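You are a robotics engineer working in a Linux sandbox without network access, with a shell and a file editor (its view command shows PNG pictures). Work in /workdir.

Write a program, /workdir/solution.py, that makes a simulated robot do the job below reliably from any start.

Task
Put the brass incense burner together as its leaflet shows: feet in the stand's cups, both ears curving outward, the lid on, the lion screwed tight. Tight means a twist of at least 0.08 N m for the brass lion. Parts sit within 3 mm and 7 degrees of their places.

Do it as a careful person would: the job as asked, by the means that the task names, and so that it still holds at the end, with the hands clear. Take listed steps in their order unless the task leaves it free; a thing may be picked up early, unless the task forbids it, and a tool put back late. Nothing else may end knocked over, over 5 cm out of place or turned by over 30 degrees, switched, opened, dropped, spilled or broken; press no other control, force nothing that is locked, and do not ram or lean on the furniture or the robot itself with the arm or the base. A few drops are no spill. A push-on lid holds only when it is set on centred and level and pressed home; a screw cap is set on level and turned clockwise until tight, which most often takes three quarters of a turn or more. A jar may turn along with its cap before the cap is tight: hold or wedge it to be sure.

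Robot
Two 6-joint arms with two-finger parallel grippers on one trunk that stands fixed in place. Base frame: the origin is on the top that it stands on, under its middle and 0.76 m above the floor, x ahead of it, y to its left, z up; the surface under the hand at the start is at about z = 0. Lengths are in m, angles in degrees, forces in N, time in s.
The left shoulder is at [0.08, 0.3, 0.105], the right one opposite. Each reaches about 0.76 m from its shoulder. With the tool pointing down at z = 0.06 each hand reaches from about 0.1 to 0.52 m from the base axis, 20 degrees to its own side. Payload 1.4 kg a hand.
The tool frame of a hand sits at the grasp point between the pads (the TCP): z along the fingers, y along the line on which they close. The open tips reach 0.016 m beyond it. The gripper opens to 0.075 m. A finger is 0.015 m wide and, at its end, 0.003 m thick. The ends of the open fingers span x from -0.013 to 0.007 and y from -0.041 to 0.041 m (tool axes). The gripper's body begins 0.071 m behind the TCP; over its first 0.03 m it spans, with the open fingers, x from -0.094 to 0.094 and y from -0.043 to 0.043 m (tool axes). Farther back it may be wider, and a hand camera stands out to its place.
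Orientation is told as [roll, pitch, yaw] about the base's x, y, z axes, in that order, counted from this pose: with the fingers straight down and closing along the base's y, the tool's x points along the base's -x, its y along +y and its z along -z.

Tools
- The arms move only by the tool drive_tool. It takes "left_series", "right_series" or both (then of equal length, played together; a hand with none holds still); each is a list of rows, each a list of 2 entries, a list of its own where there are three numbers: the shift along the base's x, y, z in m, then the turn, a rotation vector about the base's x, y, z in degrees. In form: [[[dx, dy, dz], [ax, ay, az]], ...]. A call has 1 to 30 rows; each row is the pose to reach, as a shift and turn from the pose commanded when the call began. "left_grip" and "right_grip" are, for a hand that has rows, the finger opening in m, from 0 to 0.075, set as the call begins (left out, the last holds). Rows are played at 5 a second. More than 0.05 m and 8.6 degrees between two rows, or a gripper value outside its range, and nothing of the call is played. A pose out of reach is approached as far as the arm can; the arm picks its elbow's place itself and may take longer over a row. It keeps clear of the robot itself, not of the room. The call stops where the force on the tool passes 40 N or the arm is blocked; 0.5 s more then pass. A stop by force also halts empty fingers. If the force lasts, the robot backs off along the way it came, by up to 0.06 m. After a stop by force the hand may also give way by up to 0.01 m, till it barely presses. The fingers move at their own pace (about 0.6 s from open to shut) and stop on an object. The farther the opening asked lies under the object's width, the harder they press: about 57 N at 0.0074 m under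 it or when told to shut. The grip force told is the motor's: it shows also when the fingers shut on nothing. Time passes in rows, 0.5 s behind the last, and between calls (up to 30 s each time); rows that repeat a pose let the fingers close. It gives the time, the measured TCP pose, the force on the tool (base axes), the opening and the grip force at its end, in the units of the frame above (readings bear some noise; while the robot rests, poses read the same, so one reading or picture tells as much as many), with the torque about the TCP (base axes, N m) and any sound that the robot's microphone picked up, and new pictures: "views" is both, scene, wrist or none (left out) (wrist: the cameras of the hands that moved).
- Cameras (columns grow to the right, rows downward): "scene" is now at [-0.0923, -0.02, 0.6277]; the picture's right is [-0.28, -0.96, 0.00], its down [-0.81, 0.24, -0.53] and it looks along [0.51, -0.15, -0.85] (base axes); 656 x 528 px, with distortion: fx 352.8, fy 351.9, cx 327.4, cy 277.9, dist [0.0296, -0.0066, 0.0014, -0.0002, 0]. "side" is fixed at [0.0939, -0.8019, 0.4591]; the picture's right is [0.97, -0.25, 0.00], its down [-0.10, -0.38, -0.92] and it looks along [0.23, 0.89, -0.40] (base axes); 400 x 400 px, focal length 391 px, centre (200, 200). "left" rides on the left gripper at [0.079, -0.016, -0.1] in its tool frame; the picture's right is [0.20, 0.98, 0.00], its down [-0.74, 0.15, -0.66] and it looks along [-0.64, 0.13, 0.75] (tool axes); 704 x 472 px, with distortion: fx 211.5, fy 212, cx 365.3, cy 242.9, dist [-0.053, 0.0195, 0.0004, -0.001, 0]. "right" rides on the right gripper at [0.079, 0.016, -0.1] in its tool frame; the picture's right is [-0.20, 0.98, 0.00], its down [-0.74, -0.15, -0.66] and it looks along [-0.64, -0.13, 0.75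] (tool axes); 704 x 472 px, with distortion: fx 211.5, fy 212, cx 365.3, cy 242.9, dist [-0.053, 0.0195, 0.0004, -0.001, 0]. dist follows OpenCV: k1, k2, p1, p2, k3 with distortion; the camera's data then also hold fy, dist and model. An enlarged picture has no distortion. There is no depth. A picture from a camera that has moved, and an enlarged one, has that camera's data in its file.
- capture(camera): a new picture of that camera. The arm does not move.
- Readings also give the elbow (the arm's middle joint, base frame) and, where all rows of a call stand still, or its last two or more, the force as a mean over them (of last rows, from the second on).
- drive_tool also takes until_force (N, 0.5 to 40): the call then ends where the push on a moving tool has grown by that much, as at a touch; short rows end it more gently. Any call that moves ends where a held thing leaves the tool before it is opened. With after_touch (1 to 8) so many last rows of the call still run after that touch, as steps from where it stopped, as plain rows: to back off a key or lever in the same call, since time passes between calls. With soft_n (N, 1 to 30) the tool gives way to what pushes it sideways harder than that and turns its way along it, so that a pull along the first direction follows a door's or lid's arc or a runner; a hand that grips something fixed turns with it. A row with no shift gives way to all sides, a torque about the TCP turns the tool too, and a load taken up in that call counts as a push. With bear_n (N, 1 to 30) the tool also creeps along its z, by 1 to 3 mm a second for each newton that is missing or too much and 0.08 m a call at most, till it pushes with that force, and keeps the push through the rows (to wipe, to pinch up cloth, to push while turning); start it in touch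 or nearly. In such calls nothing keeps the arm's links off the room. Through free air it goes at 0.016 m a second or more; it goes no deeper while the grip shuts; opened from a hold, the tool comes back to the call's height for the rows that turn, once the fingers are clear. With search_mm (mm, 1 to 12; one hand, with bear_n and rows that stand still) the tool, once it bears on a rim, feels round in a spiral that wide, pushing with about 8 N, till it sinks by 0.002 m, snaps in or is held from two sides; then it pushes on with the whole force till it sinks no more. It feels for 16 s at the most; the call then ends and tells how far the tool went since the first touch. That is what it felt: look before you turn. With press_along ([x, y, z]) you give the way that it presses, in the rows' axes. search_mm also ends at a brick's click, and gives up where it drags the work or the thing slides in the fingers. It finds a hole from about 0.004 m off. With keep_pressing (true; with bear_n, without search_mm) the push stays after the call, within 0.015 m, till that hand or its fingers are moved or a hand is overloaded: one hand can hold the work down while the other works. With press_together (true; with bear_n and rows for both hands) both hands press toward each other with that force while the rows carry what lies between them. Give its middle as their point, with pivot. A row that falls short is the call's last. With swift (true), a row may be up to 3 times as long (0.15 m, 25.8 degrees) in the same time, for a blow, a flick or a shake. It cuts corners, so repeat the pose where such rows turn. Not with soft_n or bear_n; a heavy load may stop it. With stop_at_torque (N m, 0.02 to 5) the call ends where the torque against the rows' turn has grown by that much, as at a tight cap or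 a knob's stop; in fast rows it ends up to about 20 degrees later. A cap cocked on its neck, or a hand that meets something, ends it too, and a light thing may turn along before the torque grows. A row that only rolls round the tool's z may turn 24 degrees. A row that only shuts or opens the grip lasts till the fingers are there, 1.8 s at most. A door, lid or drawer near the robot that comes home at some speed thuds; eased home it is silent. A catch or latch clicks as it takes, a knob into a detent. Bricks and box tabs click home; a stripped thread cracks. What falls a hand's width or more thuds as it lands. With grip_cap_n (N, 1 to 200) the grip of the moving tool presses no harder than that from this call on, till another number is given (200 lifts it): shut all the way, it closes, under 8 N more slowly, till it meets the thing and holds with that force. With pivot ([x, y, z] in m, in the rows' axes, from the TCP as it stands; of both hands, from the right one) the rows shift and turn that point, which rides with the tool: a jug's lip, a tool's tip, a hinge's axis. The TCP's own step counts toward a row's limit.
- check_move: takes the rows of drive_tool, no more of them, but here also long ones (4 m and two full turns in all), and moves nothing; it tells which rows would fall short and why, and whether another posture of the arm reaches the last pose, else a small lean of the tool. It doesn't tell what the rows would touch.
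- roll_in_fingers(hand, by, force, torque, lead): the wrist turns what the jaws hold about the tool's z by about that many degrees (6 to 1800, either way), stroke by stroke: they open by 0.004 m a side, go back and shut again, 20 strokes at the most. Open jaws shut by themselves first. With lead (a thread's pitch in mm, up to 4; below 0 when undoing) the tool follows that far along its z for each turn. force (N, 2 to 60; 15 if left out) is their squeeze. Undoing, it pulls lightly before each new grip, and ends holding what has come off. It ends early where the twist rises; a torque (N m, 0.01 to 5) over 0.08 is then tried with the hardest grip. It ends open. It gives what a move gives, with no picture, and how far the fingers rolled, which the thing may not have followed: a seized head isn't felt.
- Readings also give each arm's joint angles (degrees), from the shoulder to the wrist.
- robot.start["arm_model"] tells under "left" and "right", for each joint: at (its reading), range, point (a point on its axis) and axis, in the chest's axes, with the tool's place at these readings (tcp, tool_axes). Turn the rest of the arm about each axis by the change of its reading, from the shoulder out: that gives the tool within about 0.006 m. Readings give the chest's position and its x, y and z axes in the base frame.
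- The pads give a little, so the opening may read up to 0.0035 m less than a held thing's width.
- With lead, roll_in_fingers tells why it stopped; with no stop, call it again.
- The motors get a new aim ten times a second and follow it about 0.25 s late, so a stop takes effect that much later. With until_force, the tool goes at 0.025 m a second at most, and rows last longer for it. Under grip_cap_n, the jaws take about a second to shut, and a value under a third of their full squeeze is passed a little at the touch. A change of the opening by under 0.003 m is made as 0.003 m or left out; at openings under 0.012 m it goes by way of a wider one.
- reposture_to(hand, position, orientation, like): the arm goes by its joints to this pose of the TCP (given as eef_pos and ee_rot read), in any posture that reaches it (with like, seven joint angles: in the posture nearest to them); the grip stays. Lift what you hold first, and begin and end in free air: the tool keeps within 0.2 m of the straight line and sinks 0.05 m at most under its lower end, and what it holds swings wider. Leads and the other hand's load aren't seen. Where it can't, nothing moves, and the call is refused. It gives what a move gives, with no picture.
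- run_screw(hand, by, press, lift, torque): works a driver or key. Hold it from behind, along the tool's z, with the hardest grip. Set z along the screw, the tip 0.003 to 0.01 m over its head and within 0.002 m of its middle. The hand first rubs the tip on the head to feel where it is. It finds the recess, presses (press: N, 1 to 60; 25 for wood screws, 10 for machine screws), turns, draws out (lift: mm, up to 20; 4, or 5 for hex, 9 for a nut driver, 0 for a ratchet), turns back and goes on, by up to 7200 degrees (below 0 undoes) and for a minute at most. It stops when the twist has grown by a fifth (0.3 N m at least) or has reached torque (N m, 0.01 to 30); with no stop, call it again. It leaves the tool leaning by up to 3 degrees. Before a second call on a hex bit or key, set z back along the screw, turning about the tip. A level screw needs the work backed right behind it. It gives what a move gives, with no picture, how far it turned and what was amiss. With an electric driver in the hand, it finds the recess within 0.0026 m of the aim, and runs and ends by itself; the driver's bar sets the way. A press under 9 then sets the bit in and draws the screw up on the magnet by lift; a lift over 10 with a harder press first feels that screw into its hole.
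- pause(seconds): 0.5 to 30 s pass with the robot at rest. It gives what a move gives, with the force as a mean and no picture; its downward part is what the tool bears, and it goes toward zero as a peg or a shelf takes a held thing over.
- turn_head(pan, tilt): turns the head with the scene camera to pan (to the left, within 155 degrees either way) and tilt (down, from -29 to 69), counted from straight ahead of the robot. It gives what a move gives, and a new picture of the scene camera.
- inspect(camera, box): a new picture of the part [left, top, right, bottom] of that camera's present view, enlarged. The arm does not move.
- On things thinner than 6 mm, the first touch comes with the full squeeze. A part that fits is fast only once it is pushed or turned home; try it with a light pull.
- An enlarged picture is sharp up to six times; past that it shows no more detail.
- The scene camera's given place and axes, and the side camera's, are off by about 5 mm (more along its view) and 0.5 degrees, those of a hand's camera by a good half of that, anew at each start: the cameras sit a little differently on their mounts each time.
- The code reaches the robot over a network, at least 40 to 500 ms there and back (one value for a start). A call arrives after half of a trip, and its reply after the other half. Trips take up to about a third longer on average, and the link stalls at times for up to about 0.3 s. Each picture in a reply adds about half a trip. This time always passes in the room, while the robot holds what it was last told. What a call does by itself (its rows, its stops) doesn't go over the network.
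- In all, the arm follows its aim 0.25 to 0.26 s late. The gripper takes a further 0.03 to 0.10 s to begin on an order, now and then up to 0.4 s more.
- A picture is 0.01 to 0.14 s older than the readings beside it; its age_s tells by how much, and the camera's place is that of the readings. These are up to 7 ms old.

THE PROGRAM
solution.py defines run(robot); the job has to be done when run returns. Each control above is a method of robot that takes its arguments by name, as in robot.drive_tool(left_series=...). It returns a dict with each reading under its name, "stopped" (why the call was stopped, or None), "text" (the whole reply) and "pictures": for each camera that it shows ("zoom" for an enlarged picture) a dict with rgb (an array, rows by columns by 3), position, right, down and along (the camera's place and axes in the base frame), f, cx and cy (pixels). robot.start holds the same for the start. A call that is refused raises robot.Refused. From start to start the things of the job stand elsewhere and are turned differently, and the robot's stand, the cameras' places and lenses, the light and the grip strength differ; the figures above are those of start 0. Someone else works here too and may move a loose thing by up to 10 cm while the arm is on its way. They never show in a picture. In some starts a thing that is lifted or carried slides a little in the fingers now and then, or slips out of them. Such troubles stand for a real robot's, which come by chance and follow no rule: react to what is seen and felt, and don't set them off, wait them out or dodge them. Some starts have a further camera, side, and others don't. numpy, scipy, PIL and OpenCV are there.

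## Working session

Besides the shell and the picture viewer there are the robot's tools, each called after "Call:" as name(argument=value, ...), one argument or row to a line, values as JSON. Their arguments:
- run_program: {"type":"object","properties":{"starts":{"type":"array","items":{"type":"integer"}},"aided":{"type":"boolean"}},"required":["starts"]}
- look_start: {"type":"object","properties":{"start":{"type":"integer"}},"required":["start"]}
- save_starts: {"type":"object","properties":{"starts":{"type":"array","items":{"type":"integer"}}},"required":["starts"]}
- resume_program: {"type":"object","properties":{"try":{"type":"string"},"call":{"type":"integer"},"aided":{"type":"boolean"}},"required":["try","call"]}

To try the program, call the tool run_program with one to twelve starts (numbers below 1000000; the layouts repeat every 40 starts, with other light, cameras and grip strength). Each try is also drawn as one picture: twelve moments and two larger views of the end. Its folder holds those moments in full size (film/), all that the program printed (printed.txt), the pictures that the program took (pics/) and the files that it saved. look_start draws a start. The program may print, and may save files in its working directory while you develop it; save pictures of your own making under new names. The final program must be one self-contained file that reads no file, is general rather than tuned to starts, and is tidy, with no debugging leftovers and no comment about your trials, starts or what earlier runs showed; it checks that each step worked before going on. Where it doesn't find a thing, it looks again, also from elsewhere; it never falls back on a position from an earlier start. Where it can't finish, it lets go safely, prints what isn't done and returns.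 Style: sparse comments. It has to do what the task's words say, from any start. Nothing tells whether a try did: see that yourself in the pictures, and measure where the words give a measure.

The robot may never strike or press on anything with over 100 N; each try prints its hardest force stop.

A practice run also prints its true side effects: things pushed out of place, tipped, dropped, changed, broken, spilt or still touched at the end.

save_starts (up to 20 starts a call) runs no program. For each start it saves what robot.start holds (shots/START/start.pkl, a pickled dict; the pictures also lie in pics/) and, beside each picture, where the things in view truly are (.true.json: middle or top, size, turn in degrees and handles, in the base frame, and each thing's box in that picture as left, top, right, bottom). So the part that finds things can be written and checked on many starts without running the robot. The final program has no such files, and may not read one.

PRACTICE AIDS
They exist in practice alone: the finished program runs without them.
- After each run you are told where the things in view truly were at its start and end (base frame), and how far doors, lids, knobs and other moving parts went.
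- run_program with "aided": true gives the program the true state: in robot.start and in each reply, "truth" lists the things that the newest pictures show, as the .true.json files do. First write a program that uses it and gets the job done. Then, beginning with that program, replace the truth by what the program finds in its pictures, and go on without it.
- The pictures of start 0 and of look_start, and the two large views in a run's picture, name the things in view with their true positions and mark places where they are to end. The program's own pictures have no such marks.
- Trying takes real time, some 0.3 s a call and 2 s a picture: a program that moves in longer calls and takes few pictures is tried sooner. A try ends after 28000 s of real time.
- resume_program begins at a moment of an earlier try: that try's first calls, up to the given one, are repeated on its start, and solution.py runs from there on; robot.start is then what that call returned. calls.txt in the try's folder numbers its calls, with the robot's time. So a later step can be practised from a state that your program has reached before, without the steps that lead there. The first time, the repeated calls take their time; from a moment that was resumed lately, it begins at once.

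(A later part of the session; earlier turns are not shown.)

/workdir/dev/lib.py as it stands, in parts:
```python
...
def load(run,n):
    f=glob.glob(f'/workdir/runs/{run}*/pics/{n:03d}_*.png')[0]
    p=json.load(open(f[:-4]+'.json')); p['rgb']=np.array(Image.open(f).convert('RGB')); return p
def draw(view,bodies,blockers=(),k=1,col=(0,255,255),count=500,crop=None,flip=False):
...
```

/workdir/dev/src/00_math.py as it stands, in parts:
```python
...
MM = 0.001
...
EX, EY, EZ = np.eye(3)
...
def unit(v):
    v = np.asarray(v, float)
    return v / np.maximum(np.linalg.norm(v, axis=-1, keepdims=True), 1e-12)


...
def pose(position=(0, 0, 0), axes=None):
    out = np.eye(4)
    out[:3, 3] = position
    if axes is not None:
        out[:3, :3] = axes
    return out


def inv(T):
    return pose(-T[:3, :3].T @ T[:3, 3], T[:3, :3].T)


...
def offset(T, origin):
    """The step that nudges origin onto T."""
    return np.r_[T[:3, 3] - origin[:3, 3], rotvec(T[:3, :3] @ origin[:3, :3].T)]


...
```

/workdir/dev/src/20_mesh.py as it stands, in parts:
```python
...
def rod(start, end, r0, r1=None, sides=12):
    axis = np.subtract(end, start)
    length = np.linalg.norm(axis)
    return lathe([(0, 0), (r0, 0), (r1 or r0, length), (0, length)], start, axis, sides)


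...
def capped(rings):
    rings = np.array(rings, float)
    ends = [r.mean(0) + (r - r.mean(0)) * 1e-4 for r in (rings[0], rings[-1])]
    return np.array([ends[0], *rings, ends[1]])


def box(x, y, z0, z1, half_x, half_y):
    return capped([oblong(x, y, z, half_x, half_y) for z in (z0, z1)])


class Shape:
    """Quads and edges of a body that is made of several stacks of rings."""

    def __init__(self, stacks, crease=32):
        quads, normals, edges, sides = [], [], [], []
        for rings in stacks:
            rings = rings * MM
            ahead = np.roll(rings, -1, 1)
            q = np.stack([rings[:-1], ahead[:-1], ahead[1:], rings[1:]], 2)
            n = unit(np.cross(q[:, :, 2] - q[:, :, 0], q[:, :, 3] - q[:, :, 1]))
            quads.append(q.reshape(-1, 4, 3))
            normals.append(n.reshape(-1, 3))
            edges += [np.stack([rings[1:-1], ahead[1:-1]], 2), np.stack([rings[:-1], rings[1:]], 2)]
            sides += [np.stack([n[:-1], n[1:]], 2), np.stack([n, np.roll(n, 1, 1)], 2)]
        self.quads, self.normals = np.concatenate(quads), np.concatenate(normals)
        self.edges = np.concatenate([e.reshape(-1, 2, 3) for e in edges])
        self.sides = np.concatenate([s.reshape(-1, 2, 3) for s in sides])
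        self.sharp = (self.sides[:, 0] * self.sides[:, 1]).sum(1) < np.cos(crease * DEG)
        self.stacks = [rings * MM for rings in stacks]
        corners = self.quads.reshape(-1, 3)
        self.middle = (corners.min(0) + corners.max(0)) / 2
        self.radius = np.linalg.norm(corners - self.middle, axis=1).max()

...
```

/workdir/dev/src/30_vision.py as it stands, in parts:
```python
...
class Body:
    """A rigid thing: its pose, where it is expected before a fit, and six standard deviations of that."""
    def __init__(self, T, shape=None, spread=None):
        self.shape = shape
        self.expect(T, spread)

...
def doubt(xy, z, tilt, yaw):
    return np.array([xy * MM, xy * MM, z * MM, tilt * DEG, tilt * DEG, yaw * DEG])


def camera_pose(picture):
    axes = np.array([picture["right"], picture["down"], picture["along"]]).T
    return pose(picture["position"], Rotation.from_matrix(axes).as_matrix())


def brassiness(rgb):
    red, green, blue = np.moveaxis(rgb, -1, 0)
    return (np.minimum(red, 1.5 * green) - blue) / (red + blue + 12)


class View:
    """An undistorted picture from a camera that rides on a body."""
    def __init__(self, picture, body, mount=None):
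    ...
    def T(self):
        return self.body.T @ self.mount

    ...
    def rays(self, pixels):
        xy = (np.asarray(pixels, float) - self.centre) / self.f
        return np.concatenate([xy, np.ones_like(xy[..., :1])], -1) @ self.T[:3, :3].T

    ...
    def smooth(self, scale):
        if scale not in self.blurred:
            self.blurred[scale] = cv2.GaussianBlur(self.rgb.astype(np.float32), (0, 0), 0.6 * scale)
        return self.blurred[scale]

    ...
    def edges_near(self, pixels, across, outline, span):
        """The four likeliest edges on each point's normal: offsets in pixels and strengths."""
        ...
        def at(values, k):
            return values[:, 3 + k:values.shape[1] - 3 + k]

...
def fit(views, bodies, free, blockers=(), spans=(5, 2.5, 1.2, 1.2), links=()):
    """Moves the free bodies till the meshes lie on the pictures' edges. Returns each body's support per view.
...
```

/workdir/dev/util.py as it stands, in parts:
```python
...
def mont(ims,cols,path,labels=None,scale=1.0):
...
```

```bash
cd /workdir; cat dev/src/30_vision.py; cat dev/lib.py dev/util.py
```

```text
# ---------------------------------------------------------------- fitting meshes to pictures

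class Body:
    """A rigid thing: its pose, where it is expected before a fit, and six standard deviations of that."""

    def __init__(self, T, shape=None, spread=None):
        self.shape = shape
        self.expect(T, spread)

    def expect(self, T, spread):
        self.T, self.expected, self.doubt = T, T, spread


def doubt(xy, z, tilt, yaw):
    return np.array([xy * MM, xy * MM, z * MM, tilt * DEG, tilt * DEG, yaw * DEG])


def camera_pose(picture):
    axes = np.array([picture["right"], picture["down"], picture["along"]]).T
    return pose(picture["position"], Rotation.from_matrix(axes).as_matrix())


def brassiness(rgb):
    red, green, blue = np.moveaxis(rgb, -1, 0)
    return (np.minimum(red, 1.5 * green) - blue) / (red + blue + 12)


class View:
    """An undistorted picture from a camera that rides on a body."""

    def __init__(self, picture, body, mount=None):
        self.body, self.mount = body, np.eye(4) if mount is None else mount
        self.f = np.array([picture["f"], picture.get("fy", picture["f"])])
        self.centre = np.array([picture["cx"], picture["cy"]]) - 0.5
        self.lens = picture.get("dist")
        self.matrix = np.array([[self.f[0], 0, self.centre[0]], [0, self.f[1], self.centre[1]], [0, 0, 1]])
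        self.rgb = np.asarray(picture["rgb"])
        if self.lens is not None:
            self.rgb = cv2.undistort(self.rgb, self.matrix, np.array(self.lens, float))
        self.size = np.array(self.rgb.shape[1::-1])
        self.blurred = {}

    @property
    def T(self):
        return self.body.T @ self.mount

    def project(self, points):
        p = apply(inv(self.T), points)
        return p[..., :2] / np.maximum(p[..., 2:], 1e-3) * self.f + self.centre

    def rays(self, pixels):
        xy = (np.asarray(pixels, float) - self.centre) / self.f
        return np.concatenate([xy, np.ones_like(xy[..., :1])], -1) @ self.T[:3, :3].T

    def on_level(self, pixels, height):
        rays, eye = self.rays(pixels), self.T[:3, 3]
        return eye + rays * (height - eye[2]) / np.minimum(rays[..., 2:], -1e-3)

    def inside(self, pixels, margin=0):
        return ((pixels > margin) & (pixels < self.size - 1 - margin)).all(-1)

    def smooth(self, scale):
        if scale not in self.blurred:
            self.blurred[scale] = cv2.GaussianBlur(self.rgb.astype(np.float32), (0, 0), 0.6 * scale)
        return self.blurred[scale]

    def hidden(self, points, bodies):
        """Which of these points lie behind one of the bodies."""
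        eye = self.T[:3, 3]
        covered = np.zeros(len(points), bool)
        for body in bodies:
            back, shape = inv(body.T), body.shape
            local_eye = apply(back, eye)
            rays = apply(back, points) - local_eye
            near = np.flatnonzero(~covered & (np.linalg.norm(
                np.cross(unit(rays), shape.middle - local_eye), axis=1) < shape.radius))
            if not len(near):
                continue
            reach = ((shape.quads[:, 0] - local_eye) * shape.normals).sum(1)
            front = reach < 0
            quads, rays = shape.quads[front] - local_eye, rays[near]
            walls = unit(np.cross(quads, np.roll(quads, -1, 1)) * 1e6).astype(np.float32)
            probe = rays.astype(np.float32)
            i, j = np.nonzero((probe @ walls[:, 0].T <= 0) & (probe @ walls[:, 2].T <= 0))
            hit = ((probe[i] * walls[j, 1]).sum(1) <= 0) & ((probe[i] * walls[j, 3]).sum(1) <= 0)
            i, j = i[hit], j[hit]
            share = reach[front][j] / np.minimum((rays[i] * shape.normals[front][j]).sum(1), -1e-12)
            covered[near[i[(1 - share) * np.linalg.norm(rays[i], axis=1) > 0.5 * MM]]] = True
        return covered

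    def contour(self, body, blockers, count=260):
        """Visible outline and crease points of a body: places, picture normals, outline flags, sources."""
        shape, eye = body.shape, apply(inv(body.T), self.T[:3, 3])
        ray = unit(shape.edges.mean(1) - eye)
        facing = (shape.sides * ray[:, None]).sum(2) < 0
        outline = facing[:, 0] != facing[:, 1]
        index = np.flatnonzero(outline | (shape.sharp & facing[:, 0]))
        normal = np.cross(shape.edges[index, 1] - shape.edges[index, 0], ray[index])
        length = np.cumsum(np.linalg.norm(normal, axis=1))
        step = np.interp((np.arange(2 * count) + 0.5) * length[-1] / (2 * count),
                         np.r_[0, length], np.arange(len(index) + 1))
        index, normal, share = index[step.astype(int)], unit(normal[step.astype(int)]), step[:, None] % 1
        outward = unit(shape.sides[index].sum(1))
        normal *= np.where((normal * outward).sum(1) < 0, -1, 1)[:, None]
        local = shape.edges[index, 0] * (1 - share) + shape.edges[index, 1] * share
        points = apply(body.T, local)
        keep = np.flatnonzero(self.inside(self.project(points), 4))
        lifted = local + 0.15 * MM * np.where(outline[index, None], normal, outward)
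        keep = keep[~self.hidden(apply(body.T, lifted[keep]), blockers)]
        across = unit((normal[keep] @ body.T[:3, :3].T @ self.T[:3, :3])[:, :2])
        return points[keep], across, outline[index[keep]], (index[keep], share[keep])

    def edges_near(self, pixels, across, outline, span):
        """The four likeliest edges on each point's normal: offsets in pixels and strengths."""
        scale = max(1, int(round(span / 9)))
        reach = int(np.ceil(span / scale)) + 4
        steps = np.arange(-reach, reach + 1) * scale
        line = pixels[:, None] + steps[:, None] * across[:, None]
        along = across[:, None, ::-1] * [1, -1] * 1.5 * scale
        colour = sum(cv2.remap(self.smooth(scale), (line + k * along).astype(np.float32), None,
                               cv2.INTER_LINEAR, borderMode=cv2.BORDER_REPLICATE) for k in (-1, 0, 1)) / 3
        slope = np.linalg.norm(np.gradient(colour, axis=1), axis=2)
        brass = np.clip((brassiness(colour) - 0.2) / 0.3, 0, 1)

        def at(values, k):
            return values[:, 3 + k:values.shape[1] - 3 + k]

        before, here, after = at(slope, -1), at(slope, 0), at(slope, 1)
        ridge = np.maximum(here - np.minimum(at(slope, -3), at(slope, 3)) - 0.7, 0)
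        strength = ridge / (ridge + 0.04 * (at(colour.max(2), 0) + 40))
        inner, outer = at(brass, -2), at(brass, 2)
        strength *= np.where(outline[:, None], 0.45 * inner + 0.55 * np.maximum(inner - outer, 0),
                             0.45 * np.minimum(inner, outer))
        strength *= (here > before) & (here >= after)
        place = steps[3:-3] + scale * np.clip(
            0.5 * (after - before) / np.maximum(2 * here - before - after, 1e-6), -0.5, 0.5)
        best = np.argsort(-strength, 1)[:, :4]
        return np.take_along_axis(place, best, 1), np.take_along_axis(strength, best, 1)


class Match:
    """The edges found near one body's contour in one view."""

    def __init__(self, view, body, blockers, span):
        self.view, self.body = view, body
        self.points, across, self.outline, self.source = view.contour(body, blockers)
        self.valid = len(self.points) >= 12
        if not self.valid:
            return
        T = view.T
        p = apply(inv(T), self.points)
        self.pixels, self.across = view.project(self.points), across
        self.pull = (np.c_[across, -(across * p[:, :2] / p[:, 2:]).sum(1)] * view.f[0] / p[:, 2:]) @ T[:3, :3].T
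        self.per_mm = np.median(view.f[0] / p[:, 2]) * MM
        self.span = max(span * self.per_mm, 2.5)
        self.grain = max(0.7, 0.2 * self.per_mm)
        self.places, self.strengths = view.edges_near(self.pixels, across, self.outline, self.span)

    def jacobian(self, free):
        J = np.zeros((len(self.points), 6 * len(free)))
        for body, sign in ((self.body, 1), (self.view.body, -1)):
            if body in free:
                k = 6 * free.index(body)
                J[:, k:k + 6] += sign * np.c_[self.pull, np.cross(self.points - body.T[:3, 3], self.pull)]
        return J

    def targets(self, moved, width):
        """Where each point is drawn to and how firmly."""
        width = max(width * self.span, self.grain)
        like = self.strengths * np.exp(-0.5 * ((self.places - moved[:, None]) / width) ** 2)
        total = like.sum(1) + 1e-9
        return (like * self.places).sum(1) / total, total / (total + 0.25) * 0.25 / width ** 2

    def support(self):
        """How much of the contour lies on an edge, from 0 to 1."""
        near = np.exp(-0.5 * (self.places / (1.5 * self.grain)) ** 2)
        return (np.minimum(self.strengths / 0.2, 1) * near).max(1).mean()


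def fit(views, bodies, free, blockers=(), spans=(5, 2.5, 1.2, 1.2), links=()):
    """Moves the free bodies till the meshes lie on the pictures' edges. Returns each body's support per view.

    A link (body, carrier, relative pose, doubt) keeps a body near its place on another."""
    blockers = [*bodies, *(b for b in blockers if b not in bodies)]
    for span in spans:
        matches = [m for m in (Match(v, b, blockers, span) for v in views for b in bodies) if m.valid]
        jacobians = [m.jacobian(free) for m in matches]
        weights = 1 / np.concatenate([body.doubt for body in free])
        prior = [np.diag(weights)]
        wanted = [np.concatenate([offset(body.expected, body.T) for body in free]) * weights]
        for body, carrier, relative, slack in links:
            rows = np.zeros((6, 6 * len(free)))
            i, j = 6 * free.index(body), 6 * free.index(carrier)
            rows[:, i:i + 6], rows[:, j:j + 6] = np.eye(6), -np.eye(6)
            rows[:3, j + 3:j + 6] = np.cross(body.T[:3, 3] - carrier.T[:3, 3], np.eye(3)).T
            prior.append(rows / slack[:, None])
            wanted.append(offset(carrier.T @ relative, body.T) / slack)
        prior, wanted = np.vstack(prior), np.concatenate(wanted)
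        step = np.zeros(6 * len(free))
        for width in np.geomspace(0.6, 0.15, 14):
            A, b = prior.T @ prior, prior.T @ wanted
            for match, J in zip(matches, jacobians):
                goal, weight = match.targets(J @ step, width)
                A += (J.T * weight) @ J
                b += J.T @ (weight * goal)
            step = np.linalg.solve(A, b)
        for k, body in enumerate(free):
            body.T = nudge(body.T, step[6 * k:6 * k + 6])
    return {(v, b): m.support() for v in views for b in bodies for m in [Match(v, b, blockers, 1)] if m.valid}


def aim(view, bodies, blockers, degrees):
    """Swings a camera so that the bodies' outlines fall on the edges of the brass in its picture."""
    found = [view.contour(body, [*bodies, *blockers], 100) for body in bodies]
    points, across, outline = (np.concatenate([f[k] for f in found]) for k in range(3))
    if outline.sum() < 20:
        return
    T, across = view.T, across[outline]
    local = apply(inv(T), points[outline])
    gap = max(2, int(view.f[0] * 0.5 * DEG))
    brass = np.clip((brassiness(view.smooth(gap)) - 0.2) / 0.3, 0, 1)
    grid = np.arange(-degrees, degrees + 0.1, 0.5) * DEG
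    swings = np.array([(a, b, 0) for a in grid for b in grid])
    p = local @ Rotation.from_rotvec(swings).as_matrix()
    pixels = p[..., :2] / p[..., 2:] * view.f + view.centre
    inner, outer = (cv2.remap(brass, (pixels + k * gap * across).astype(np.float32), None, cv2.INTER_LINEAR,
                              borderMode=cv2.BORDER_REPLICATE) for k in (-1, 1))
    best = swings[np.argmax((inner - 0.8 * outer).mean(1) - 0.05 * (swings ** 2).sum(1) / grid[0] ** 2)]
    view.body.T = T @ pose(axes=rot(best)) @ inv(view.mount)
import sys,glob,json,pickle,time
sys.path.insert(0,'/workdir/dev')
from util import *
for f in sorted(glob.glob('/workdir/dev/src/[0-3]*.py')): exec(compile(open(f).read(),f,'exec'))
np.set_printoptions(precision=2,suppress=True,linewidth=180)
U=np.r_[[MM]*3,[DEG]*3]
def load(run,n):
    f=glob.glob(f'/workdir/runs/{run}*/pics/{n:03d}_*.png')[0]
    p=json.load(open(f[:-4]+'.json')); p['rgb']=np.array(Image.open(f).convert('RGB')); return p
def draw(view,bodies,blockers=(),k=1,col=(0,255,255),count=500,crop=None,flip=False):
    im=cv2.resize(view.rgb,None,fx=k,fy=k,interpolation=cv2.INTER_CUBIC) if k!=1 else view.rgb.copy()
    allp=[]
    for b in bodies:
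        P,a,o,_=view.contour(b,list(bodies)+list(blockers),count)
        uv=(view.project(P)+0.5)*k-0.5; allp.append(uv)
        for (u,v),oo in zip(uv,o): im[int(round(v)),int(round(u))]=col if oo else (255,0,255); im[int(round(v)),min(int(round(u))+1,im.shape[1]-1)]=col if oo else (255,0,255)
    if crop is not None and sum(map(len,allp)):
        uv=np.vstack(allp); lo=np.maximum(uv.min(0)-crop,0).astype(int); hi=(uv.max(0)+crop).astype(int)
        im=im[lo[1]:hi[1],lo[0]:hi[0]]
    return im[::-1,::-1] if flip else im
def rectify(view,T,x,y,ppm=6,grid=5):
    xs=np.arange(x[0]*ppm,x[1]*ppm)/ppm; ys=np.arange(y[1]*ppm,y[0]*ppm,-1)/ppm
    X,Y=np.meshgrid(xs,ys); uv=view.project(apply(T,np.dstack([X,Y,0*X])*MM))
    im=cv2.remap(view.rgb,uv.astype(np.float32),None,cv2.INTER_CUBIC)
    im=np.clip(im.astype(float)*1.3,0,255).astype(np.uint8)
    for a in range(int(np.ceil(x[0]/grid))*grid,x[1],grid):
        for b in range(int(np.ceil(y[0]/grid))*grid,y[1],grid):
            cv2.circle(im,(int((a-x[0])*ppm),int((y[1]-b)*ppm)),1 if (a%10 or b%10) else 2,(0,255,255) if a and b else (255,0,0),-1)
        if a%10==0: cv2.putText(im,str(a),(int((a-x[0])*ppm)-8,im.shape[0]-4),0,0.4,(255,255,255),1)
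    for b in range(int(np.ceil(y[0]/10))*10,y[1],10): cv2.putText(im,str(b),(2,int((y[1]-b)*ppm)+4),0,0.4,(255,255,255),1)
    return im
import numpy as np, cv2
from PIL import Image
def mont(ims,cols,path,labels=None,scale=1.0):
    ims=[np.ascontiguousarray(i) for i in ims]
    if scale!=1: ims=[cv2.resize(i,None,fx=scale,fy=scale,interpolation=cv2.INTER_AREA if scale<1 else cv2.INTER_CUBIC) for i in ims]
    h=max(i.shape[0] for i in ims); w=max(i.shape[1] for i in ims)
    rows=(len(ims)+cols-1)//cols
    M=np.zeros((rows*h,cols*w,3),np.uint8)
    for k,i in enumerate(ims):
        if i.ndim==2: i=np.dstack([i]*3)
        i=i.copy()
        if labels: cv2.putText(i,str(labels[k]),(5,18),0,0.6,(0,255,255),2)
        r,c=divmod(k,cols); M[r*h:r*h+i.shape[0],c*w:c*w+i.shape[1]]=i
    Image.fromarray(M).save(path)
```

```bash
cd /workdir; cat dev/exp/base.py; cat dev/exp/e3.py; cat dev/em.py | head -120
```

```text
import pickle
LOG=[]
def tool_pose(p,heading,tilt,roll=0):
    return pose(p,rot(EZ*heading)@rot(-EY*tilt)@rot(EZ*roll)@TOOL_DOWN)
def read_pose(r,h):
    return pose(r[h+'_eef_pos'],Rotation.from_euler('xyz',r[h+'_ee_rot'],degrees=True).as_matrix()@TOOL_DOWN)
class H:
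    def __init__(s,robot,h):
        s.robot=robot; s.h=h; s.r=robot.start
        s.c=Chain(s.r['arm_model'][h],np.array(s.r['chest position']))
        T=read_pose(s.r,h)
        s.set(T)
    def set(s,T):
        e=Rotation.from_matrix(T[:3,:3]@TOOL_DOWN.T).as_euler('xyz',degrees=True)
        s.r=s.robot.reposture_to(hand=s.h,position=T[:3,3].tolist(),orientation=e.tolist())
        s.cmd=T
        print('set',s.h,np.round(offset(read_pose(s.r,s.h),T)/np.r_[[MM]*3,[DEG]*3],1))
    def q(s): return np.array(s.r[s.h+'_joint angles'])[JOINTS]*DEG
    def rows(s,Ts,grip=None,**k):
        for i in range(0,len(Ts),30):
            rows=[]
            for T in Ts[i:i+30]:
                d=offset(T,s.cmd); rows.append([d[:3].tolist(),(d[3:]/DEG).tolist()])
            kw={s.h+'_series':rows}
            if grip is not None: kw[s.h+'_grip']=grip
            s.r=s.robot.drive_tool(**kw,**k)
            s.cmd=T
            if s.r['stopped']: print('STOP',s.r['stopped'])
        return s.r
    def joint(s,T,**k):
        a,b=s.c.ik(s.cmd),s.c.ik(T)
        d=offset(T,s.cmd)
        n=int(max(np.linalg.norm(d[:3])/0.03,np.linalg.norm(d[3:])/(6*DEG),np.abs(a-b).max()/(5*DEG)))+1
        return s.rows([s.c.fk(a+(b-a)*i/n) for i in range(1,n+1)],**k)
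    def line(s,T,step=0.02,**k):
        d=offset(T,s.cmd)
        n=int(max(np.linalg.norm(d[:3])/step,np.linalg.norm(d[3:])/(6*DEG)))+1
        return s.rows([nudge(s.cmd,d*i/n) for i in range(1,n+1)],**k)
    def high(s,T):
        W=apply(T,s.c.wrist); hd=np.arctan2(W[1]-s.c.base[1],W[0]-s.c.base[0])
        return tool_pose([s.c.base[0]+0.25*np.cos(hd),s.c.base[1]+0.25*np.sin(hd),0.28],hd,45*DEG)
    def via(s,T,**k):
        s.joint(s.high(s.cmd)); s.joint(s.high(T)); return s.joint(T,**k)
    def park(s):
        hd=np.sign(s.c.base[1])*50*DEG
        T=tool_pose([s.c.base[0]+0.2*np.cos(hd),s.c.base[1]+0.2*np.sin(hd),0.25],hd,35*DEG)
        s.via(T)
def proj(p,P):
    d=np.asarray(P)-p['position']; z=d@p['along']
    x,y=d@p['right']/z,d@p['down']/z
    if 'dist' in p:
        k1,k2,p1,p2,k3=p['dist']; r=x*x+y*y; g=1+k1*r+k2*r*r
        x,y=x*g+2*p1*x*y+p2*(r+2*x*x),y*g+p1*(r+2*y*y)+2*p2*x*y
    return np.stack([p['f']*x+p['cx'],p.get('fy',p['f'])*y+p['cy']],-1)
def zoom(robot,cam,full,P,rad,tag,extra=None):
    pts=np.array(P)+rad*unit(np.random.RandomState(0).randn(200,3))
    uv=proj(full,pts); h,w=full['rgb'].shape[:2]
    b=[max(uv[:,0].min(),0),max(uv[:,1].min(),0),min(uv[:,0].max(),w),min(uv[:,1].max(),h)]
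    if b[2]-b[0]<20 or b[3]-b[1]<20: return None
    r=robot.inspect(camera=cam,box=[int(x) for x in b])
    LOG.append(dict(tag=tag,cam=cam,pic=r['pictures']['zoom'],truth=r.get('truth'),**(extra or {})))
    return r['pictures']['zoom']
def things(r): 
    out={}
    for t in r['truth']:
        n=t['name'].split()[-1]
        while n in out: n+='2'
        out[n]=t
    return out
def mount(r,h):
    p=r['pictures'][h]
    return inv(read_pose(r,h))@pose(p['position'],np.array([p['right'],p['down'],p['along']]).T)
def save(): pickle.dump(LOG,open('log.pkl','wb'))
def run(robot):
    s=robot.start
    L,R=H(robot,'left'),H(robot,'right')
    L.park(); R.park()
    full=robot.capture(camera='scene')['pictures']['scene']
    cam=full['position']
    def shot(X,gap,tag):
        if R.c.room(R.c.ik(X))<DEG: print('no',tag); return
        r=R.joint(X,views='wrist',grip=gap); r=R.rows([X]*3,views='wrist')
        ex=dict(read=read_pose(r,'right'),gap=r['right_finger_gap'])
        zoom(robot,'scene',full,apply(X,[-.015,0,-.05]),.085,tag,ex)
        return r,ex
    P=np.array([.25,-.2,.27])
    z=np.array([.55,.35,.45]); ray=unit(P-cam); z=unit(z-ray*(z@ray))
    for a in (0,45,90,135,180,225,270,315):
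        for zz in (z,unit(np.cross(ray,EZ))*-1,unit(np.cross(ray,EZ))):
            x=rot(zz*a*DEG)@-ray
            X=pose(P,np.array([x,np.cross(zz,x),zz]).T)
            if R.c.room(R.c.ik(X))>3*DEG and np.linalg.norm(apply(X,R.c.wrist)[:2]-R.c.base[:2])>.09: shot(X,.075,'a%d'%a); break
    X=tool_pose([.26,-.25,.16],20*DEG,5*DEG)
    for gap in (.075,.05,.025,0):
        r,ex=shot(X,gap,'g')
        LOG.append(dict(tag='wfull',pic=r['pictures']['right'],**ex))
        LOG.append(dict(tag='w',pic=robot.inspect(camera='right',box=[215,170,565,405])['pictures']['zoom'],**ex))
    save()
from ds import *
for n in S: S[n]=SHAPES[n]
def grav(ch,q):
    T,p,a=ch.frames(q); W=apply(T,ch.wrist)
    cs=[((p[1]+p[2])/2,1.3,1),((p[2]+p[3])/2,1.0,2),((p[3]+W)/2,.45,3),(W,.4,4),(W+.07*T[:3,2],.75,5)]
    return np.array([sum(m*np.cross(c-p[j],-9.81*EZ)@a[j] for c,m,k in cs if k>=j) for j in range(6)])
def design(ch,e,feats):
    q=ch.ik(e['read']); J=ch.jacobian(q); R=e['read'][:3,:3]; g=grav(ch,q)
    Ad=np.zeros((6,6)); Ad[:3,:3]=R; Ad[3:,3:]=R; Ad[:3,3:]=np.cross(R@MOUNT[e['cam']][:3,3],R.T).T
    X=dict(off=(J*2*DEG),mount=Ad*np.r_[[3*MM]*3,[.4*DEG]*3],grav=J*g*np.array([0,.3,.3,1,1,1])*DEG,dirn=J*np.sign(q-e['prev'])*.5*DEG,sg=J*np.tanh(g/.05)*.5*DEG,
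       base=np.vstack([np.c_[np.eye(3),np.cross(np.eye(3),e['read'][:3,3]-ch.base).T],np.c_[np.zeros((3,3)),np.eye(3)]])*np.r_[[3*MM]*3,[.5*DEG]*3],
       gain=J*(q-np.radians([0,0,100,50,90,0]))*.01)
    return np.hstack([X[f] for f in feats])
def solve(ch,hs,feats):
    X=np.array([design(ch,h.e,feats) for h in hs]); Y=np.array([offset(h.T,h.expected) for h in hs]); sg=np.r_[[.7*MM]*3,[.2*DEG]*3]
    w=np.ones(len(hs))
    for it in range(8):
        A=(X/sg[:,None]*w[:,None,None]).reshape(-1,X.shape[2]); b=(Y/sg*w[:,None]).ravel()
        th=np.linalg.solve(A.T@A+np.eye(A.shape[1]),A.T@b); r=Y-X@th
        w=1/np.sqrt(1+((r/sg)**2).mean(1)/2)
    return th,r
if __name__=='__main__':
  for s in (18,23,2):
    d=pickle.load(open(f'ds_006_start{s}.pkl','rb'))
    for b in d['bs'].values(): b.shape=S[b.name]
    fix=[b for n,b in d['bs'].items() if n!='block' and d['moved'].get(n,[1])[0]>0]
    fit([v for n,v in d['sv'].items() if n!='block'],fix,fix+[d['cam']],[d['bs']['block']],spans=(3,2,1))
    for hand in('right','left'):
        sh=[x for x in d['shots'] if x[0].e['cam']==hand]; ch=CH[hand]
        for rnd in range(2):
            good=[x[0] for x in sh if x[0].score>.45]
            th,r=solve(ch,good,['off','mount','grav'])
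            for h,vs,use in sh:
                best=None
                for T0,am in ((h.T,0),(nudge(h.expected,design(ch,h.e,['off','mount','grav'])@th),0),(nudge(h.expected,design(ch,h.e,['off','mount','grav'])@th),3)):
                    h.T=T0
                    if am: aim(vs[0],use,[d['bs']['block']],am)
                    rr=fit(vs,use,[h],[d['bs']['block']],spans=(5,3,1.5,1)); sc=np.mean([x for x in rr.values()] or [0])
                    if best is None or sc>best[0]: best=(sc,h.T)
                    if sc>.55: break
                h.score,h.T=best
                for v in vs: v.blurred={}
        print(s,hand,np.array([x[0].score for x in sh]))
        good=[x[0] for x in sh if x[0].score>.45]
        print(' raw mean',np.mean([offset(h.T,h.expected)/U for h in good],0),'std',np.std([offset(h.T,h.expected)/U for h in good],0))
    for v in d['sv'].values(): v.blurred={}
    pickle.dump(d,open(f'ds_006_start{s}.pkl','wb'))
```

View /workdir/start0/pics/000_scene.png

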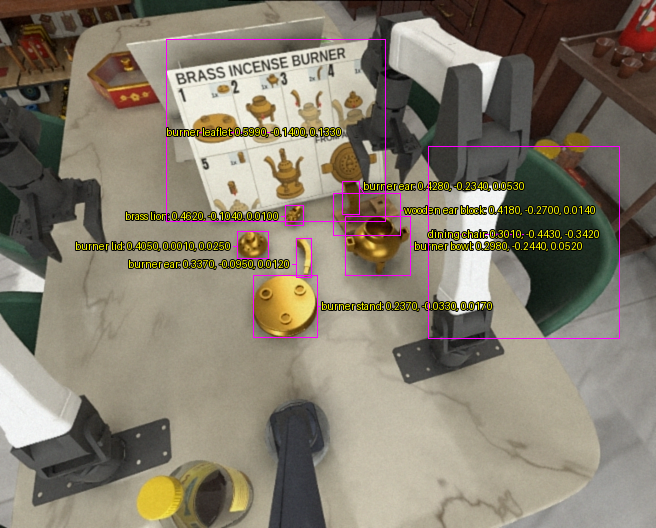

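```bash
cd /workdir; cat shots/0/pics/000_scene.true.json | head -c 3500; echo; ls shots/0/pics; cat runs/007_start12/calls.txt | head -30; python3 -c "
import pickle
s=pickle.load(open('shots/0/start.pkl','rb'))
print(s.keys()); print(s['text'][:3000])"
```

```text
{"time_s": 0.0, "things": [{"name": "burner stand", "centre": [0.237, -0.033, 0.017], "size": [0.128, 0.128, 0.034], "yaw": -98.0, "tilt": 0, "foot_top_z": [0.0, 0.034], "box": [253, 275, 317, 337]}, {"name": "burner bowl", "centre": [0.298, -0.244, 0.052], "size": [0.129, 0.096, 0.104], "yaw": -94.0, "tilt": 0, "foot_top_z": [0.0, 0.104], "box": [345, 216, 410, 275]}, {"name": "burner lid", "centre": [0.405, 0.001, 0.025], "size": [0.068, 0.068, 0.05], "yaw": -173.0, "tilt": 0, "foot_top_z": [0.0, 0.05], "box": [237, 231, 268, 258]}, {"name": "burner ear", "centre": [0.428, -0.234, 0.053], "size": [0.039, 0.03, 0.083], "yaw": 8.0, "tilt": 2, "foot_top_z": [0.011, 0.095], "box": [342, 181, 359, 214]}, {"name": "burner ear", "centre": [0.337, -0.095, 0.012], "size": [0.039, 0.03, 0.083], "yaw": 66.0, "tilt": 85, "foot_top_z": [-0.007, 0.031], "box": [296, 238, 311, 277]}, {"name": "brass lion", "centre": [0.462, -0.104, 0.01], "size": [0.024, 0.038, 0.046], "yaw": 56.0, "tilt": 96, "foot_top_z": [-0.01, 0.029], "box": [285, 205, 303, 225]}, {"name": "wooden ear block", "centre": [0.418, -0.27, 0.014], "size": [0.14, 0.07, 0.028], "yaw": -82.0, "tilt": 0, "foot_top_z": [0.0, 0.029], "box": [333, 193, 400, 235]}, {"name": "burner leaflet", "centre": [0.599, -0.14, 0.133], "size": [0.42, 0.193, 0.265], "yaw": -90.0, "tilt": 0, "foot_top_z": [0.0, 0.265], "box": [166, 39, 385, 221]}, {"name": "dining chair", "centre": [0.301, -0.443, -0.342], "size": [0.524, 0.526, 0.836], "yaw": -177.0, "tilt": 0, "foot_top_z":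 [-0.76, 0.076], "box": [428, 146, 619, 338]}]}
000_left.json
000_left.png
000_left.true.json
000_right.json
000_right.png
000_right.true.json
000_scene.json
000_scene.png
000_scene.true.json
000_side.json
000_side.png
000_side.true.json
1 0.9 s reposture_to
2 1.9 s reposture_to
3 4.3 s drive_tool
4 7.7 s drive_tool
5 8.9 s drive_tool
6 11.9 s drive_tool
7 14.9 s drive_tool
8 16.1 s drive_tool
9 16.4 s capture
10 21.3 s drive_tool
11 22.9 s drive_tool
12 23.3 s inspect
13 26.1 s drive_tool
14 27.6 s drive_tool
15 28.1 s inspect
16 31.0 s drive_tool
17 32.6 s drive_tool
18 33.0 s inspect
19 38.0 s drive_tool
20 39.5 s drive_tool
21 40.0 s inspect
22 40.4 s inspect
23 41.7 s drive_tool
24 43.3 s drive_tool
25 43.7 s inspect
26 44.2 s inspect
27 45.5 s drive_tool
28 47.1 s drive_tool
29 47.5 s inspect
30 47.9 s inspect
dict_keys(['stopped', 'text', 't', 'left_eef_pos', 'left_ee_rot', 'left_ft_force', 'left_torque', 'left_finger_gap', 'left_grasp_force', 'left_joint angles', 'left_elbow', 'right_eef_pos', 'right_ee_rot', 'right_ft_force', 'right_torque', 'right_finger_gap', 'right_grasp_force', 'right_joint angles', 'right_elbow', 'chest position', 'chest axes', 'head pan, tilt', 'pictures', 'arm_model'])
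t: 0.0
left_eef_pos: [0.3982, 0.2954, 0.1145]
left_ee_rot: [-0.5, 0.6, 0.2]
left_ft_force: [-0.8, -0.1, -0.8]
left_torque: [-0.02, 0.0, -0.04]
left_finger_gap: 0.075
left_grasp_force: 0.1
left_joint angles: [0.5, 25.2, 0.0, 76.1, 79.2, 89.5, 0.6]
left_elbow: [0.1928, 0.2991, 0.344]
right_eef_pos: [0.3985, -0.2945, 0.1221]
right_ee_rot: [0.6, 1.1, -0.3]
right_ft_force: [0.2, -0.4, -0.4]
right_torque: [0.04, -0.02, 0.02]
right_finger_gap: 0.075
right_grasp_force: 0.0
right_joint angles: [0.5, 25.9, 0.0, 73.5, 81.6, 89.4, 0.8]
right_elbow: [0.195, -0.2991, 0.3419]
chest position: [0.0, 0.0001, 0.105]
chest axes: [[1.0, 0.0, 0.0], [0.0, 1.0, 0.0], [0.0, 0.0, 1.0]]
head pan, tilt: [-16.4, 58.2]
```

```bash
cd /workdir/dev; cat > t8.py <<'E'
from lib import *
L=pickle.load(open('../runs/007_start12/log.pkl','rb'))
w=[e for e in L if e['tag']=='w']
print([(e['tag'],e['gap'],e['pic']['rgb'].shape,e['pic']['f']) for e in L])
ims=[np.clip(e['pic']['rgb'].astype(float)*1.8,0,255).astype(np.uint8) for e in w]
mont(ims,2,'m0.png')
for e in w: print(inv(e['read'])@camera_pose(e['pic']), e['pic']['cx'],e['pic']['cy'])
E
python3 t8.py
```

```text
[('a225', 0.075, (527, 656, 3), 1203.1), ('a270', 0.075, (527, 656, 3), 1229.5), ('a315', 0.075, (527, 656, 3), 1266.8), ('g', 0.075, (527, 656, 3), 1468.5), ('wfull', 0.075, (472, 704, 3), 211.5), ('w', 0.075, (474, 704, 3), 410.5), ('g', 0.0499, (527, 656, 3), 1468.5), ('wfull', 0.0499, (472, 704, 3), 211.5), ('w', 0.0499, (474, 704, 3), 410.5), ('g', 0.025, (527, 656, 3), 1468.5), ('wfull', 0.025, (472, 704, 3), 211.5), ('w', 0.025, (474, 704, 3), 410.5), ('g', 0.0, (527, 656, 3), 1468.5), ('wfull', 0.0, (472, 704, 3), 211.5), ('w', 0.0, (474, 704, 3), 410.5)]
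[[-0.2  -0.74 -0.64  0.08]
 [ 0.98 -0.15 -0.13  0.02]
 [ 0.   -0.66  0.75 -0.1 ]
 [ 0.    0.    0.    1.  ]] 301.0 147.3
[[-0.2  -0.74 -0.64  0.08]
 [ 0.98 -0.15 -0.13  0.02]
 [ 0.   -0.66  0.75 -0.1 ]
 [ 0.    0.    0.    1.  ]] 301.0 147.3
[[-0.2  -0.74 -0.64  0.08]
 [ 0.98 -0.15 -0.13  0.02]
 [ 0.   -0.66  0.75 -0.1 ]
 [ 0.    0.    0.    1.  ]] 301.0 147.3
[[-0.2  -0.74 -0.64  0.08]
 [ 0.98 -0.15 -0.13  0.02]
 [-0.   -0.66  0.75 -0.1 ]
 [ 0.    0.    0.    1.  ]] 301.0 147.3
```

View /workdir/dev/m0.png

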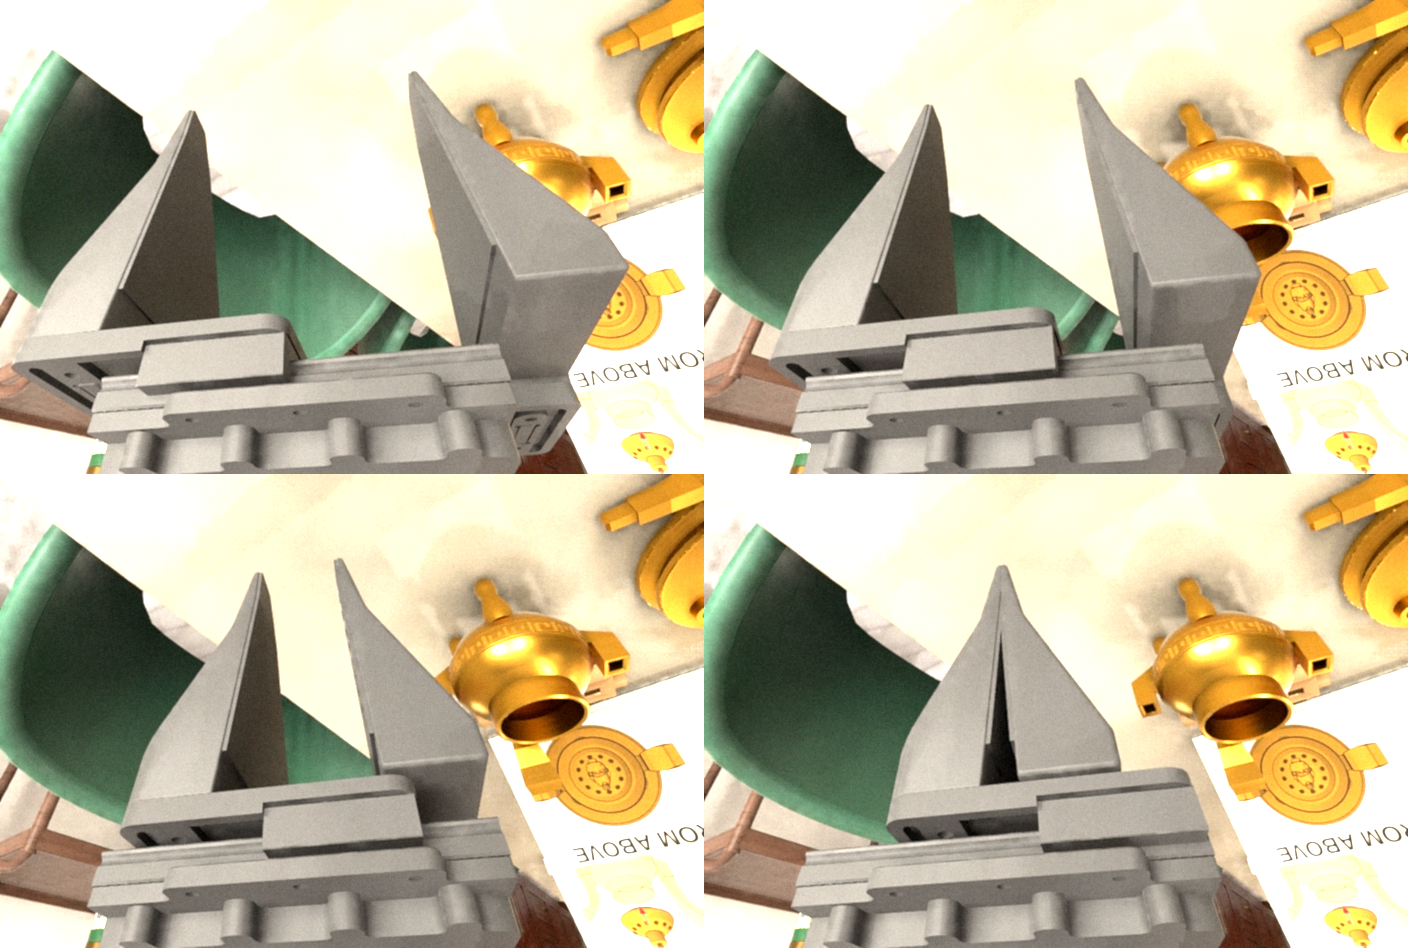

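```bash
cd /workdir/dev; cat > t8.py <<'E'
from lib import *
L=pickle.load(open('../runs/007_start12/log.pkl','rb'))
w=[e for e in L if e['tag']=='w']
V=[View(e['pic'],Body(np.eye(4)),inv(e['read'])@camera_pose(e['pic'])) for e in w]
def tri(a,b,s):
    v=V[0]; o=v.T[:3,3]; ra,rb=unit(v.rays(a)),unit(v.rays(b))
    t=np.linalg.lstsq(np.c_[ra,-rb],s*0.0375*EY,rcond=None)[0]
    return ((o+t[1]*rb)/MM, np.linalg.norm(t[0]*ra-t[1]*rb-s*.0375*EY)/MM)
for n,a,b,s in [('ltip',(191,110),(296,92),-1),('rtip',(413,71),(300,92),1),('rin',(513,277),(316,298),1),('rout',(627,267),(413,285),1),('rkink',(615,237),(404,253),1),('pad',(497,245),(311,268),1),('rk2',(447,122),(322,138),1),
   ('lkink',(59,275),(199,273),-1),('lpad',(120,289),(281,271),-1),('lplate',(16,364),(184,356),-1),('lplate2',(287,318),(483,296),-1)]:
    print(n,*tri(a,b,s))
ims=[]
for e in L:
    if e['tag'] in('a225','a270','a315','g') and e['gap']>.07: ims.append(np.clip(e['pic']['rgb'].astype(float)*1.8,0,255).astype(np.uint8))
mont(ims,2,'m0.png')
E
python3 t8.py
```

```text
ltip [ 3.54 -1.04 15.99] 0.13040377619857862
rtip [ 3.38  0.3  15.82] 0.3937761184717237
rin [  2.98   3.6  -58.53] 0.0420978767040923
rout [  4.05  22.68 -58.56] 0.7918241194196775
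rkink [  7.95  22.01 -53.89] 1.4999168171226627
pad [  3.9    2.88 -52.21] 0.28425545769627636
rk2 [-2.39  6.08 -2.99] 1.11071790670932
lkink [ -1.21 -25.02 -46.77] 3.5292405136946456
lpad [  3.21  -3.78 -51.65] 0.13569981588527166
lplate [  1.35 -23.17 -66.83] 1.3394093912036826
lplate2 [  1.94  34.95 -61.06] 0.4219863561844613
```

View /workdir/dev/m0.png

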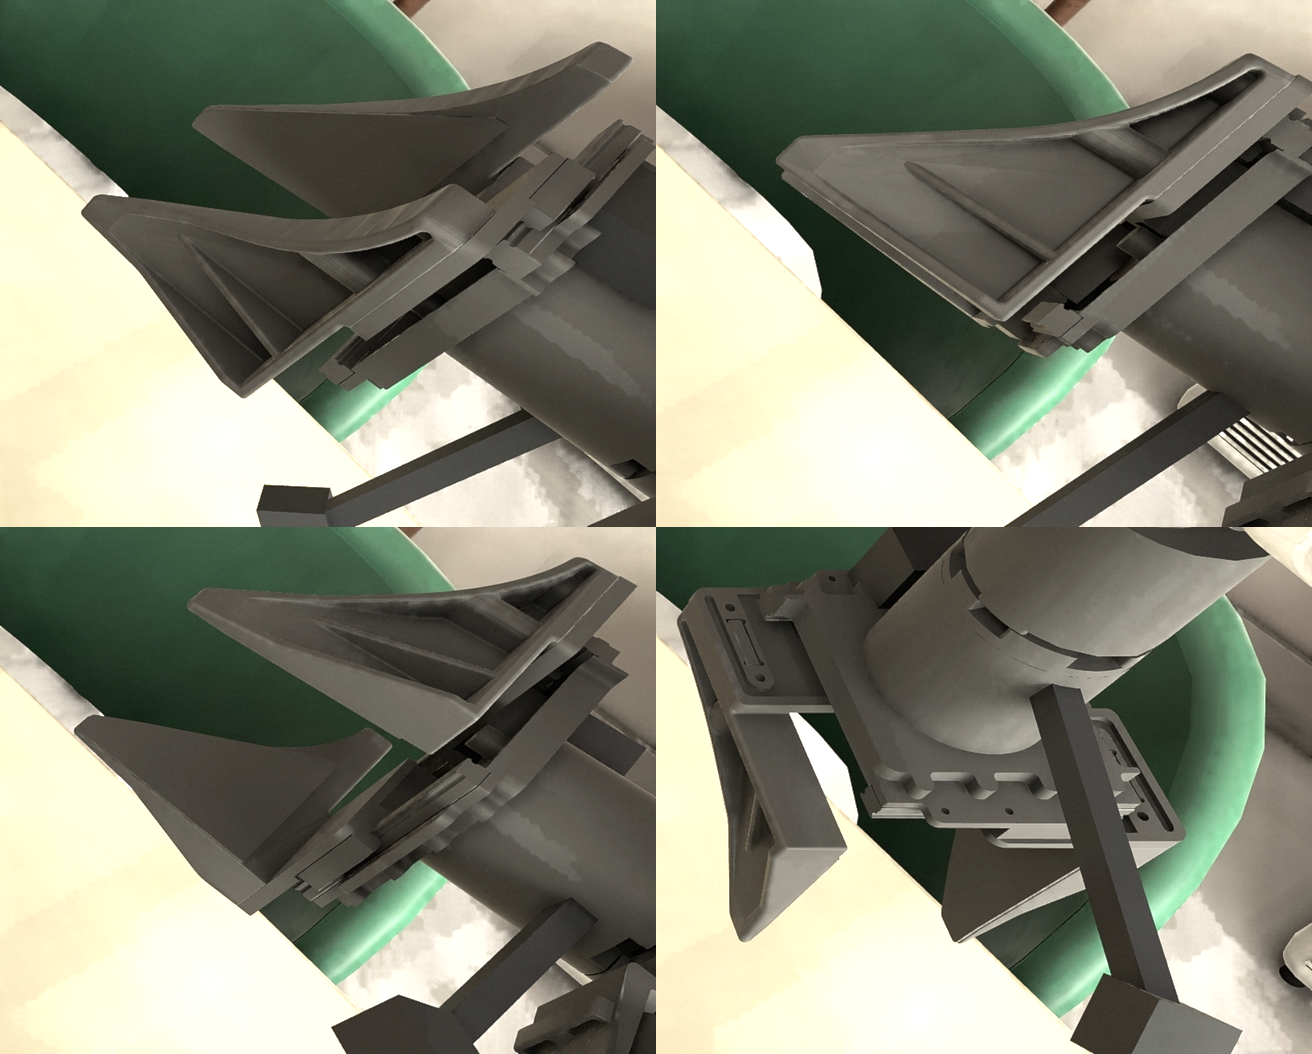

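```bash
cd /workdir/dev; python3 - <<'E'
s=open('src/20_mesh.py').read()
s=s.replace("def __init__(self, stacks, crease=32):\n","def __init__(self, stacks, crease=32, tone=\"brass\"):\n        self.tone = tone\n")
open('src/20_mesh.py','w').write(s)
s=open('src/30_vision.py').read()
s=s.replace('''class View:
''','''def likeness(rgb, tone):
    """How well colours suit a material, from 0 to 1."""
    warmth = brassiness(rgb)
    if tone == "dark":
        return np.clip((125 - rgb.max(-1)) / 30, 0, 1) * np.clip((0.3 - warmth) / 0.15, 0, 1)
    return np.clip((warmth - 0.2) / (0.3 if tone == "brass" else 0.1), 0, 1)


class View:
''')
s=s.replace("def edges_near(self, pixels, across, outline, span):","def edges_near(self, pixels, across, outline, span, tone):")
s=s.replace("        brass = np.clip((brassiness(colour) - 0.2) / 0.3, 0, 1)\n","        suits = likeness(colour, tone)\n")
s=s.replace("at(brass, -2), at(brass, 2)","at(suits, -2), at(suits, 2)")
s=s.replace("self.outline, self.span)","self.outline, self.span, body.shape.tone)")
s=s.replace("np.clip((brassiness(view.smooth(gap)) - 0.2) / 0.3, 0, 1)",'likeness(view.smooth(gap), "brass")')
open('src/30_vision.py','w').write(s)
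E
cat > fg.py <<'E'
from lib import *
def finger(P,side):
    xn=P['xn']
    rings=[]
    for z,xf,th in P['rings']:
        yi=(16-z)*P['toe']; x1=xn if z<15.9 else xn-P['ch']
        lo,hi=sorted([side*yi,side*(yi+th)])
        rings.append([[x1,lo,z],[x1,hi,z],[xf,hi,z],[xf,lo,z]])
    return Shape([capped(rings)],crease=50,tone='dark')
P=dict(xn=4,toe=.045,ch=1,rings=[(-58.5,-88,19.5),(-51,-70,19.5),(-38,-50,15.3),(-25,-38,11.3),(-3,-18.5,4.6),(13,-5.5,2.8),(16,-3,1.8)])
PALM=Shape([box(-44,0,-86,-60,50,43),rod([-44,0,-150],[-44,0,-85],29,sides=20),rod([-20,0,-105],[79,16,-112],6,sides=6),box(83,16,-118,-94,12,12)],tone='dark')
def hand(T,gap,P=P):
    return [Body(T@pose([0,s*gap/2,0]),finger(P,s)) for s in(-1,1)]
if __name__=='__main__':
    L=pickle.load(open('../runs/007_start12/log.pkl','rb'))
    ims=[]
    for e in L:
        if e['tag'] in('a225','a270','a315','w') and e['gap']>.07 or e['tag']=='w' and e['gap']<.03:
            cam=Body(camera_pose(e['pic']),None,doubt(10,10,3,3)); v=View(e['pic'],cam); v.rgb=np.clip(v.rgb*1.0,0,255).astype(np.uint8)
            fs=hand(e['read'],e['gap']); palm=Body(e['read'],PALM)
            if e['tag']=='w':
                cam.doubt=doubt(3,3,.3,.3); r=fit([v],fs,[cam],[],spans=(4,2,1,1)); print(offset(inv(e['read'])@cam.T,inv(e['read'])@cam.expected)/U,r.values())
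            else:
                both=Body(e['read'],Shape([f.shape.stacks[0]/MM+[0,s*e['gap']/2/MM,0] for f,s in zip(fs,(-1,1))],crease=50,tone='dark'),doubt(10,10,3,3))
                r=fit([v],[both],[both],[],spans=(14,10,6,4,2,1)); print(offset(both.T,both.expected)/U,r.values()); fs=[both,Body(both.T,PALM)]
            v.rgb=np.clip(v.rgb*1.6,0,255).astype(np.uint8)
            ims.append(draw(v,fs))
    mont(ims,3,'m0.png',scale=.9)
E
python3 fg.py
```

```text
[-6.66 16.34  1.93  7.78  3.05  1.65] dict_values([np.float64(0.3076004975150281)])
[-0.57 14.21  6.43 -2.6  -3.04 -0.31] dict_values([np.float64(0.5778353403383516)])
[-6.98 17.34  8.93  0.55 -0.1  -1.51] dict_values([np.float64(0.5315715959439177)])
[ 0.69  0.1   0.54  0.84 -0.22 -0.31] dict_values([np.float64(0.2198956098322332), np.float64(0.2536292065979638)])
[ 0.55 -0.13 -2.73 -0.47  0.51 -0.46] dict_values([np.float64(0.2781862014101446), np.float64(0.37778364690673716)])
[ 2.96  1.27 -0.58 -0.11 -0.22 -0.05] dict_values([np.float64(0.28462166394693716), np.float64(0.3609982352701797)])
```

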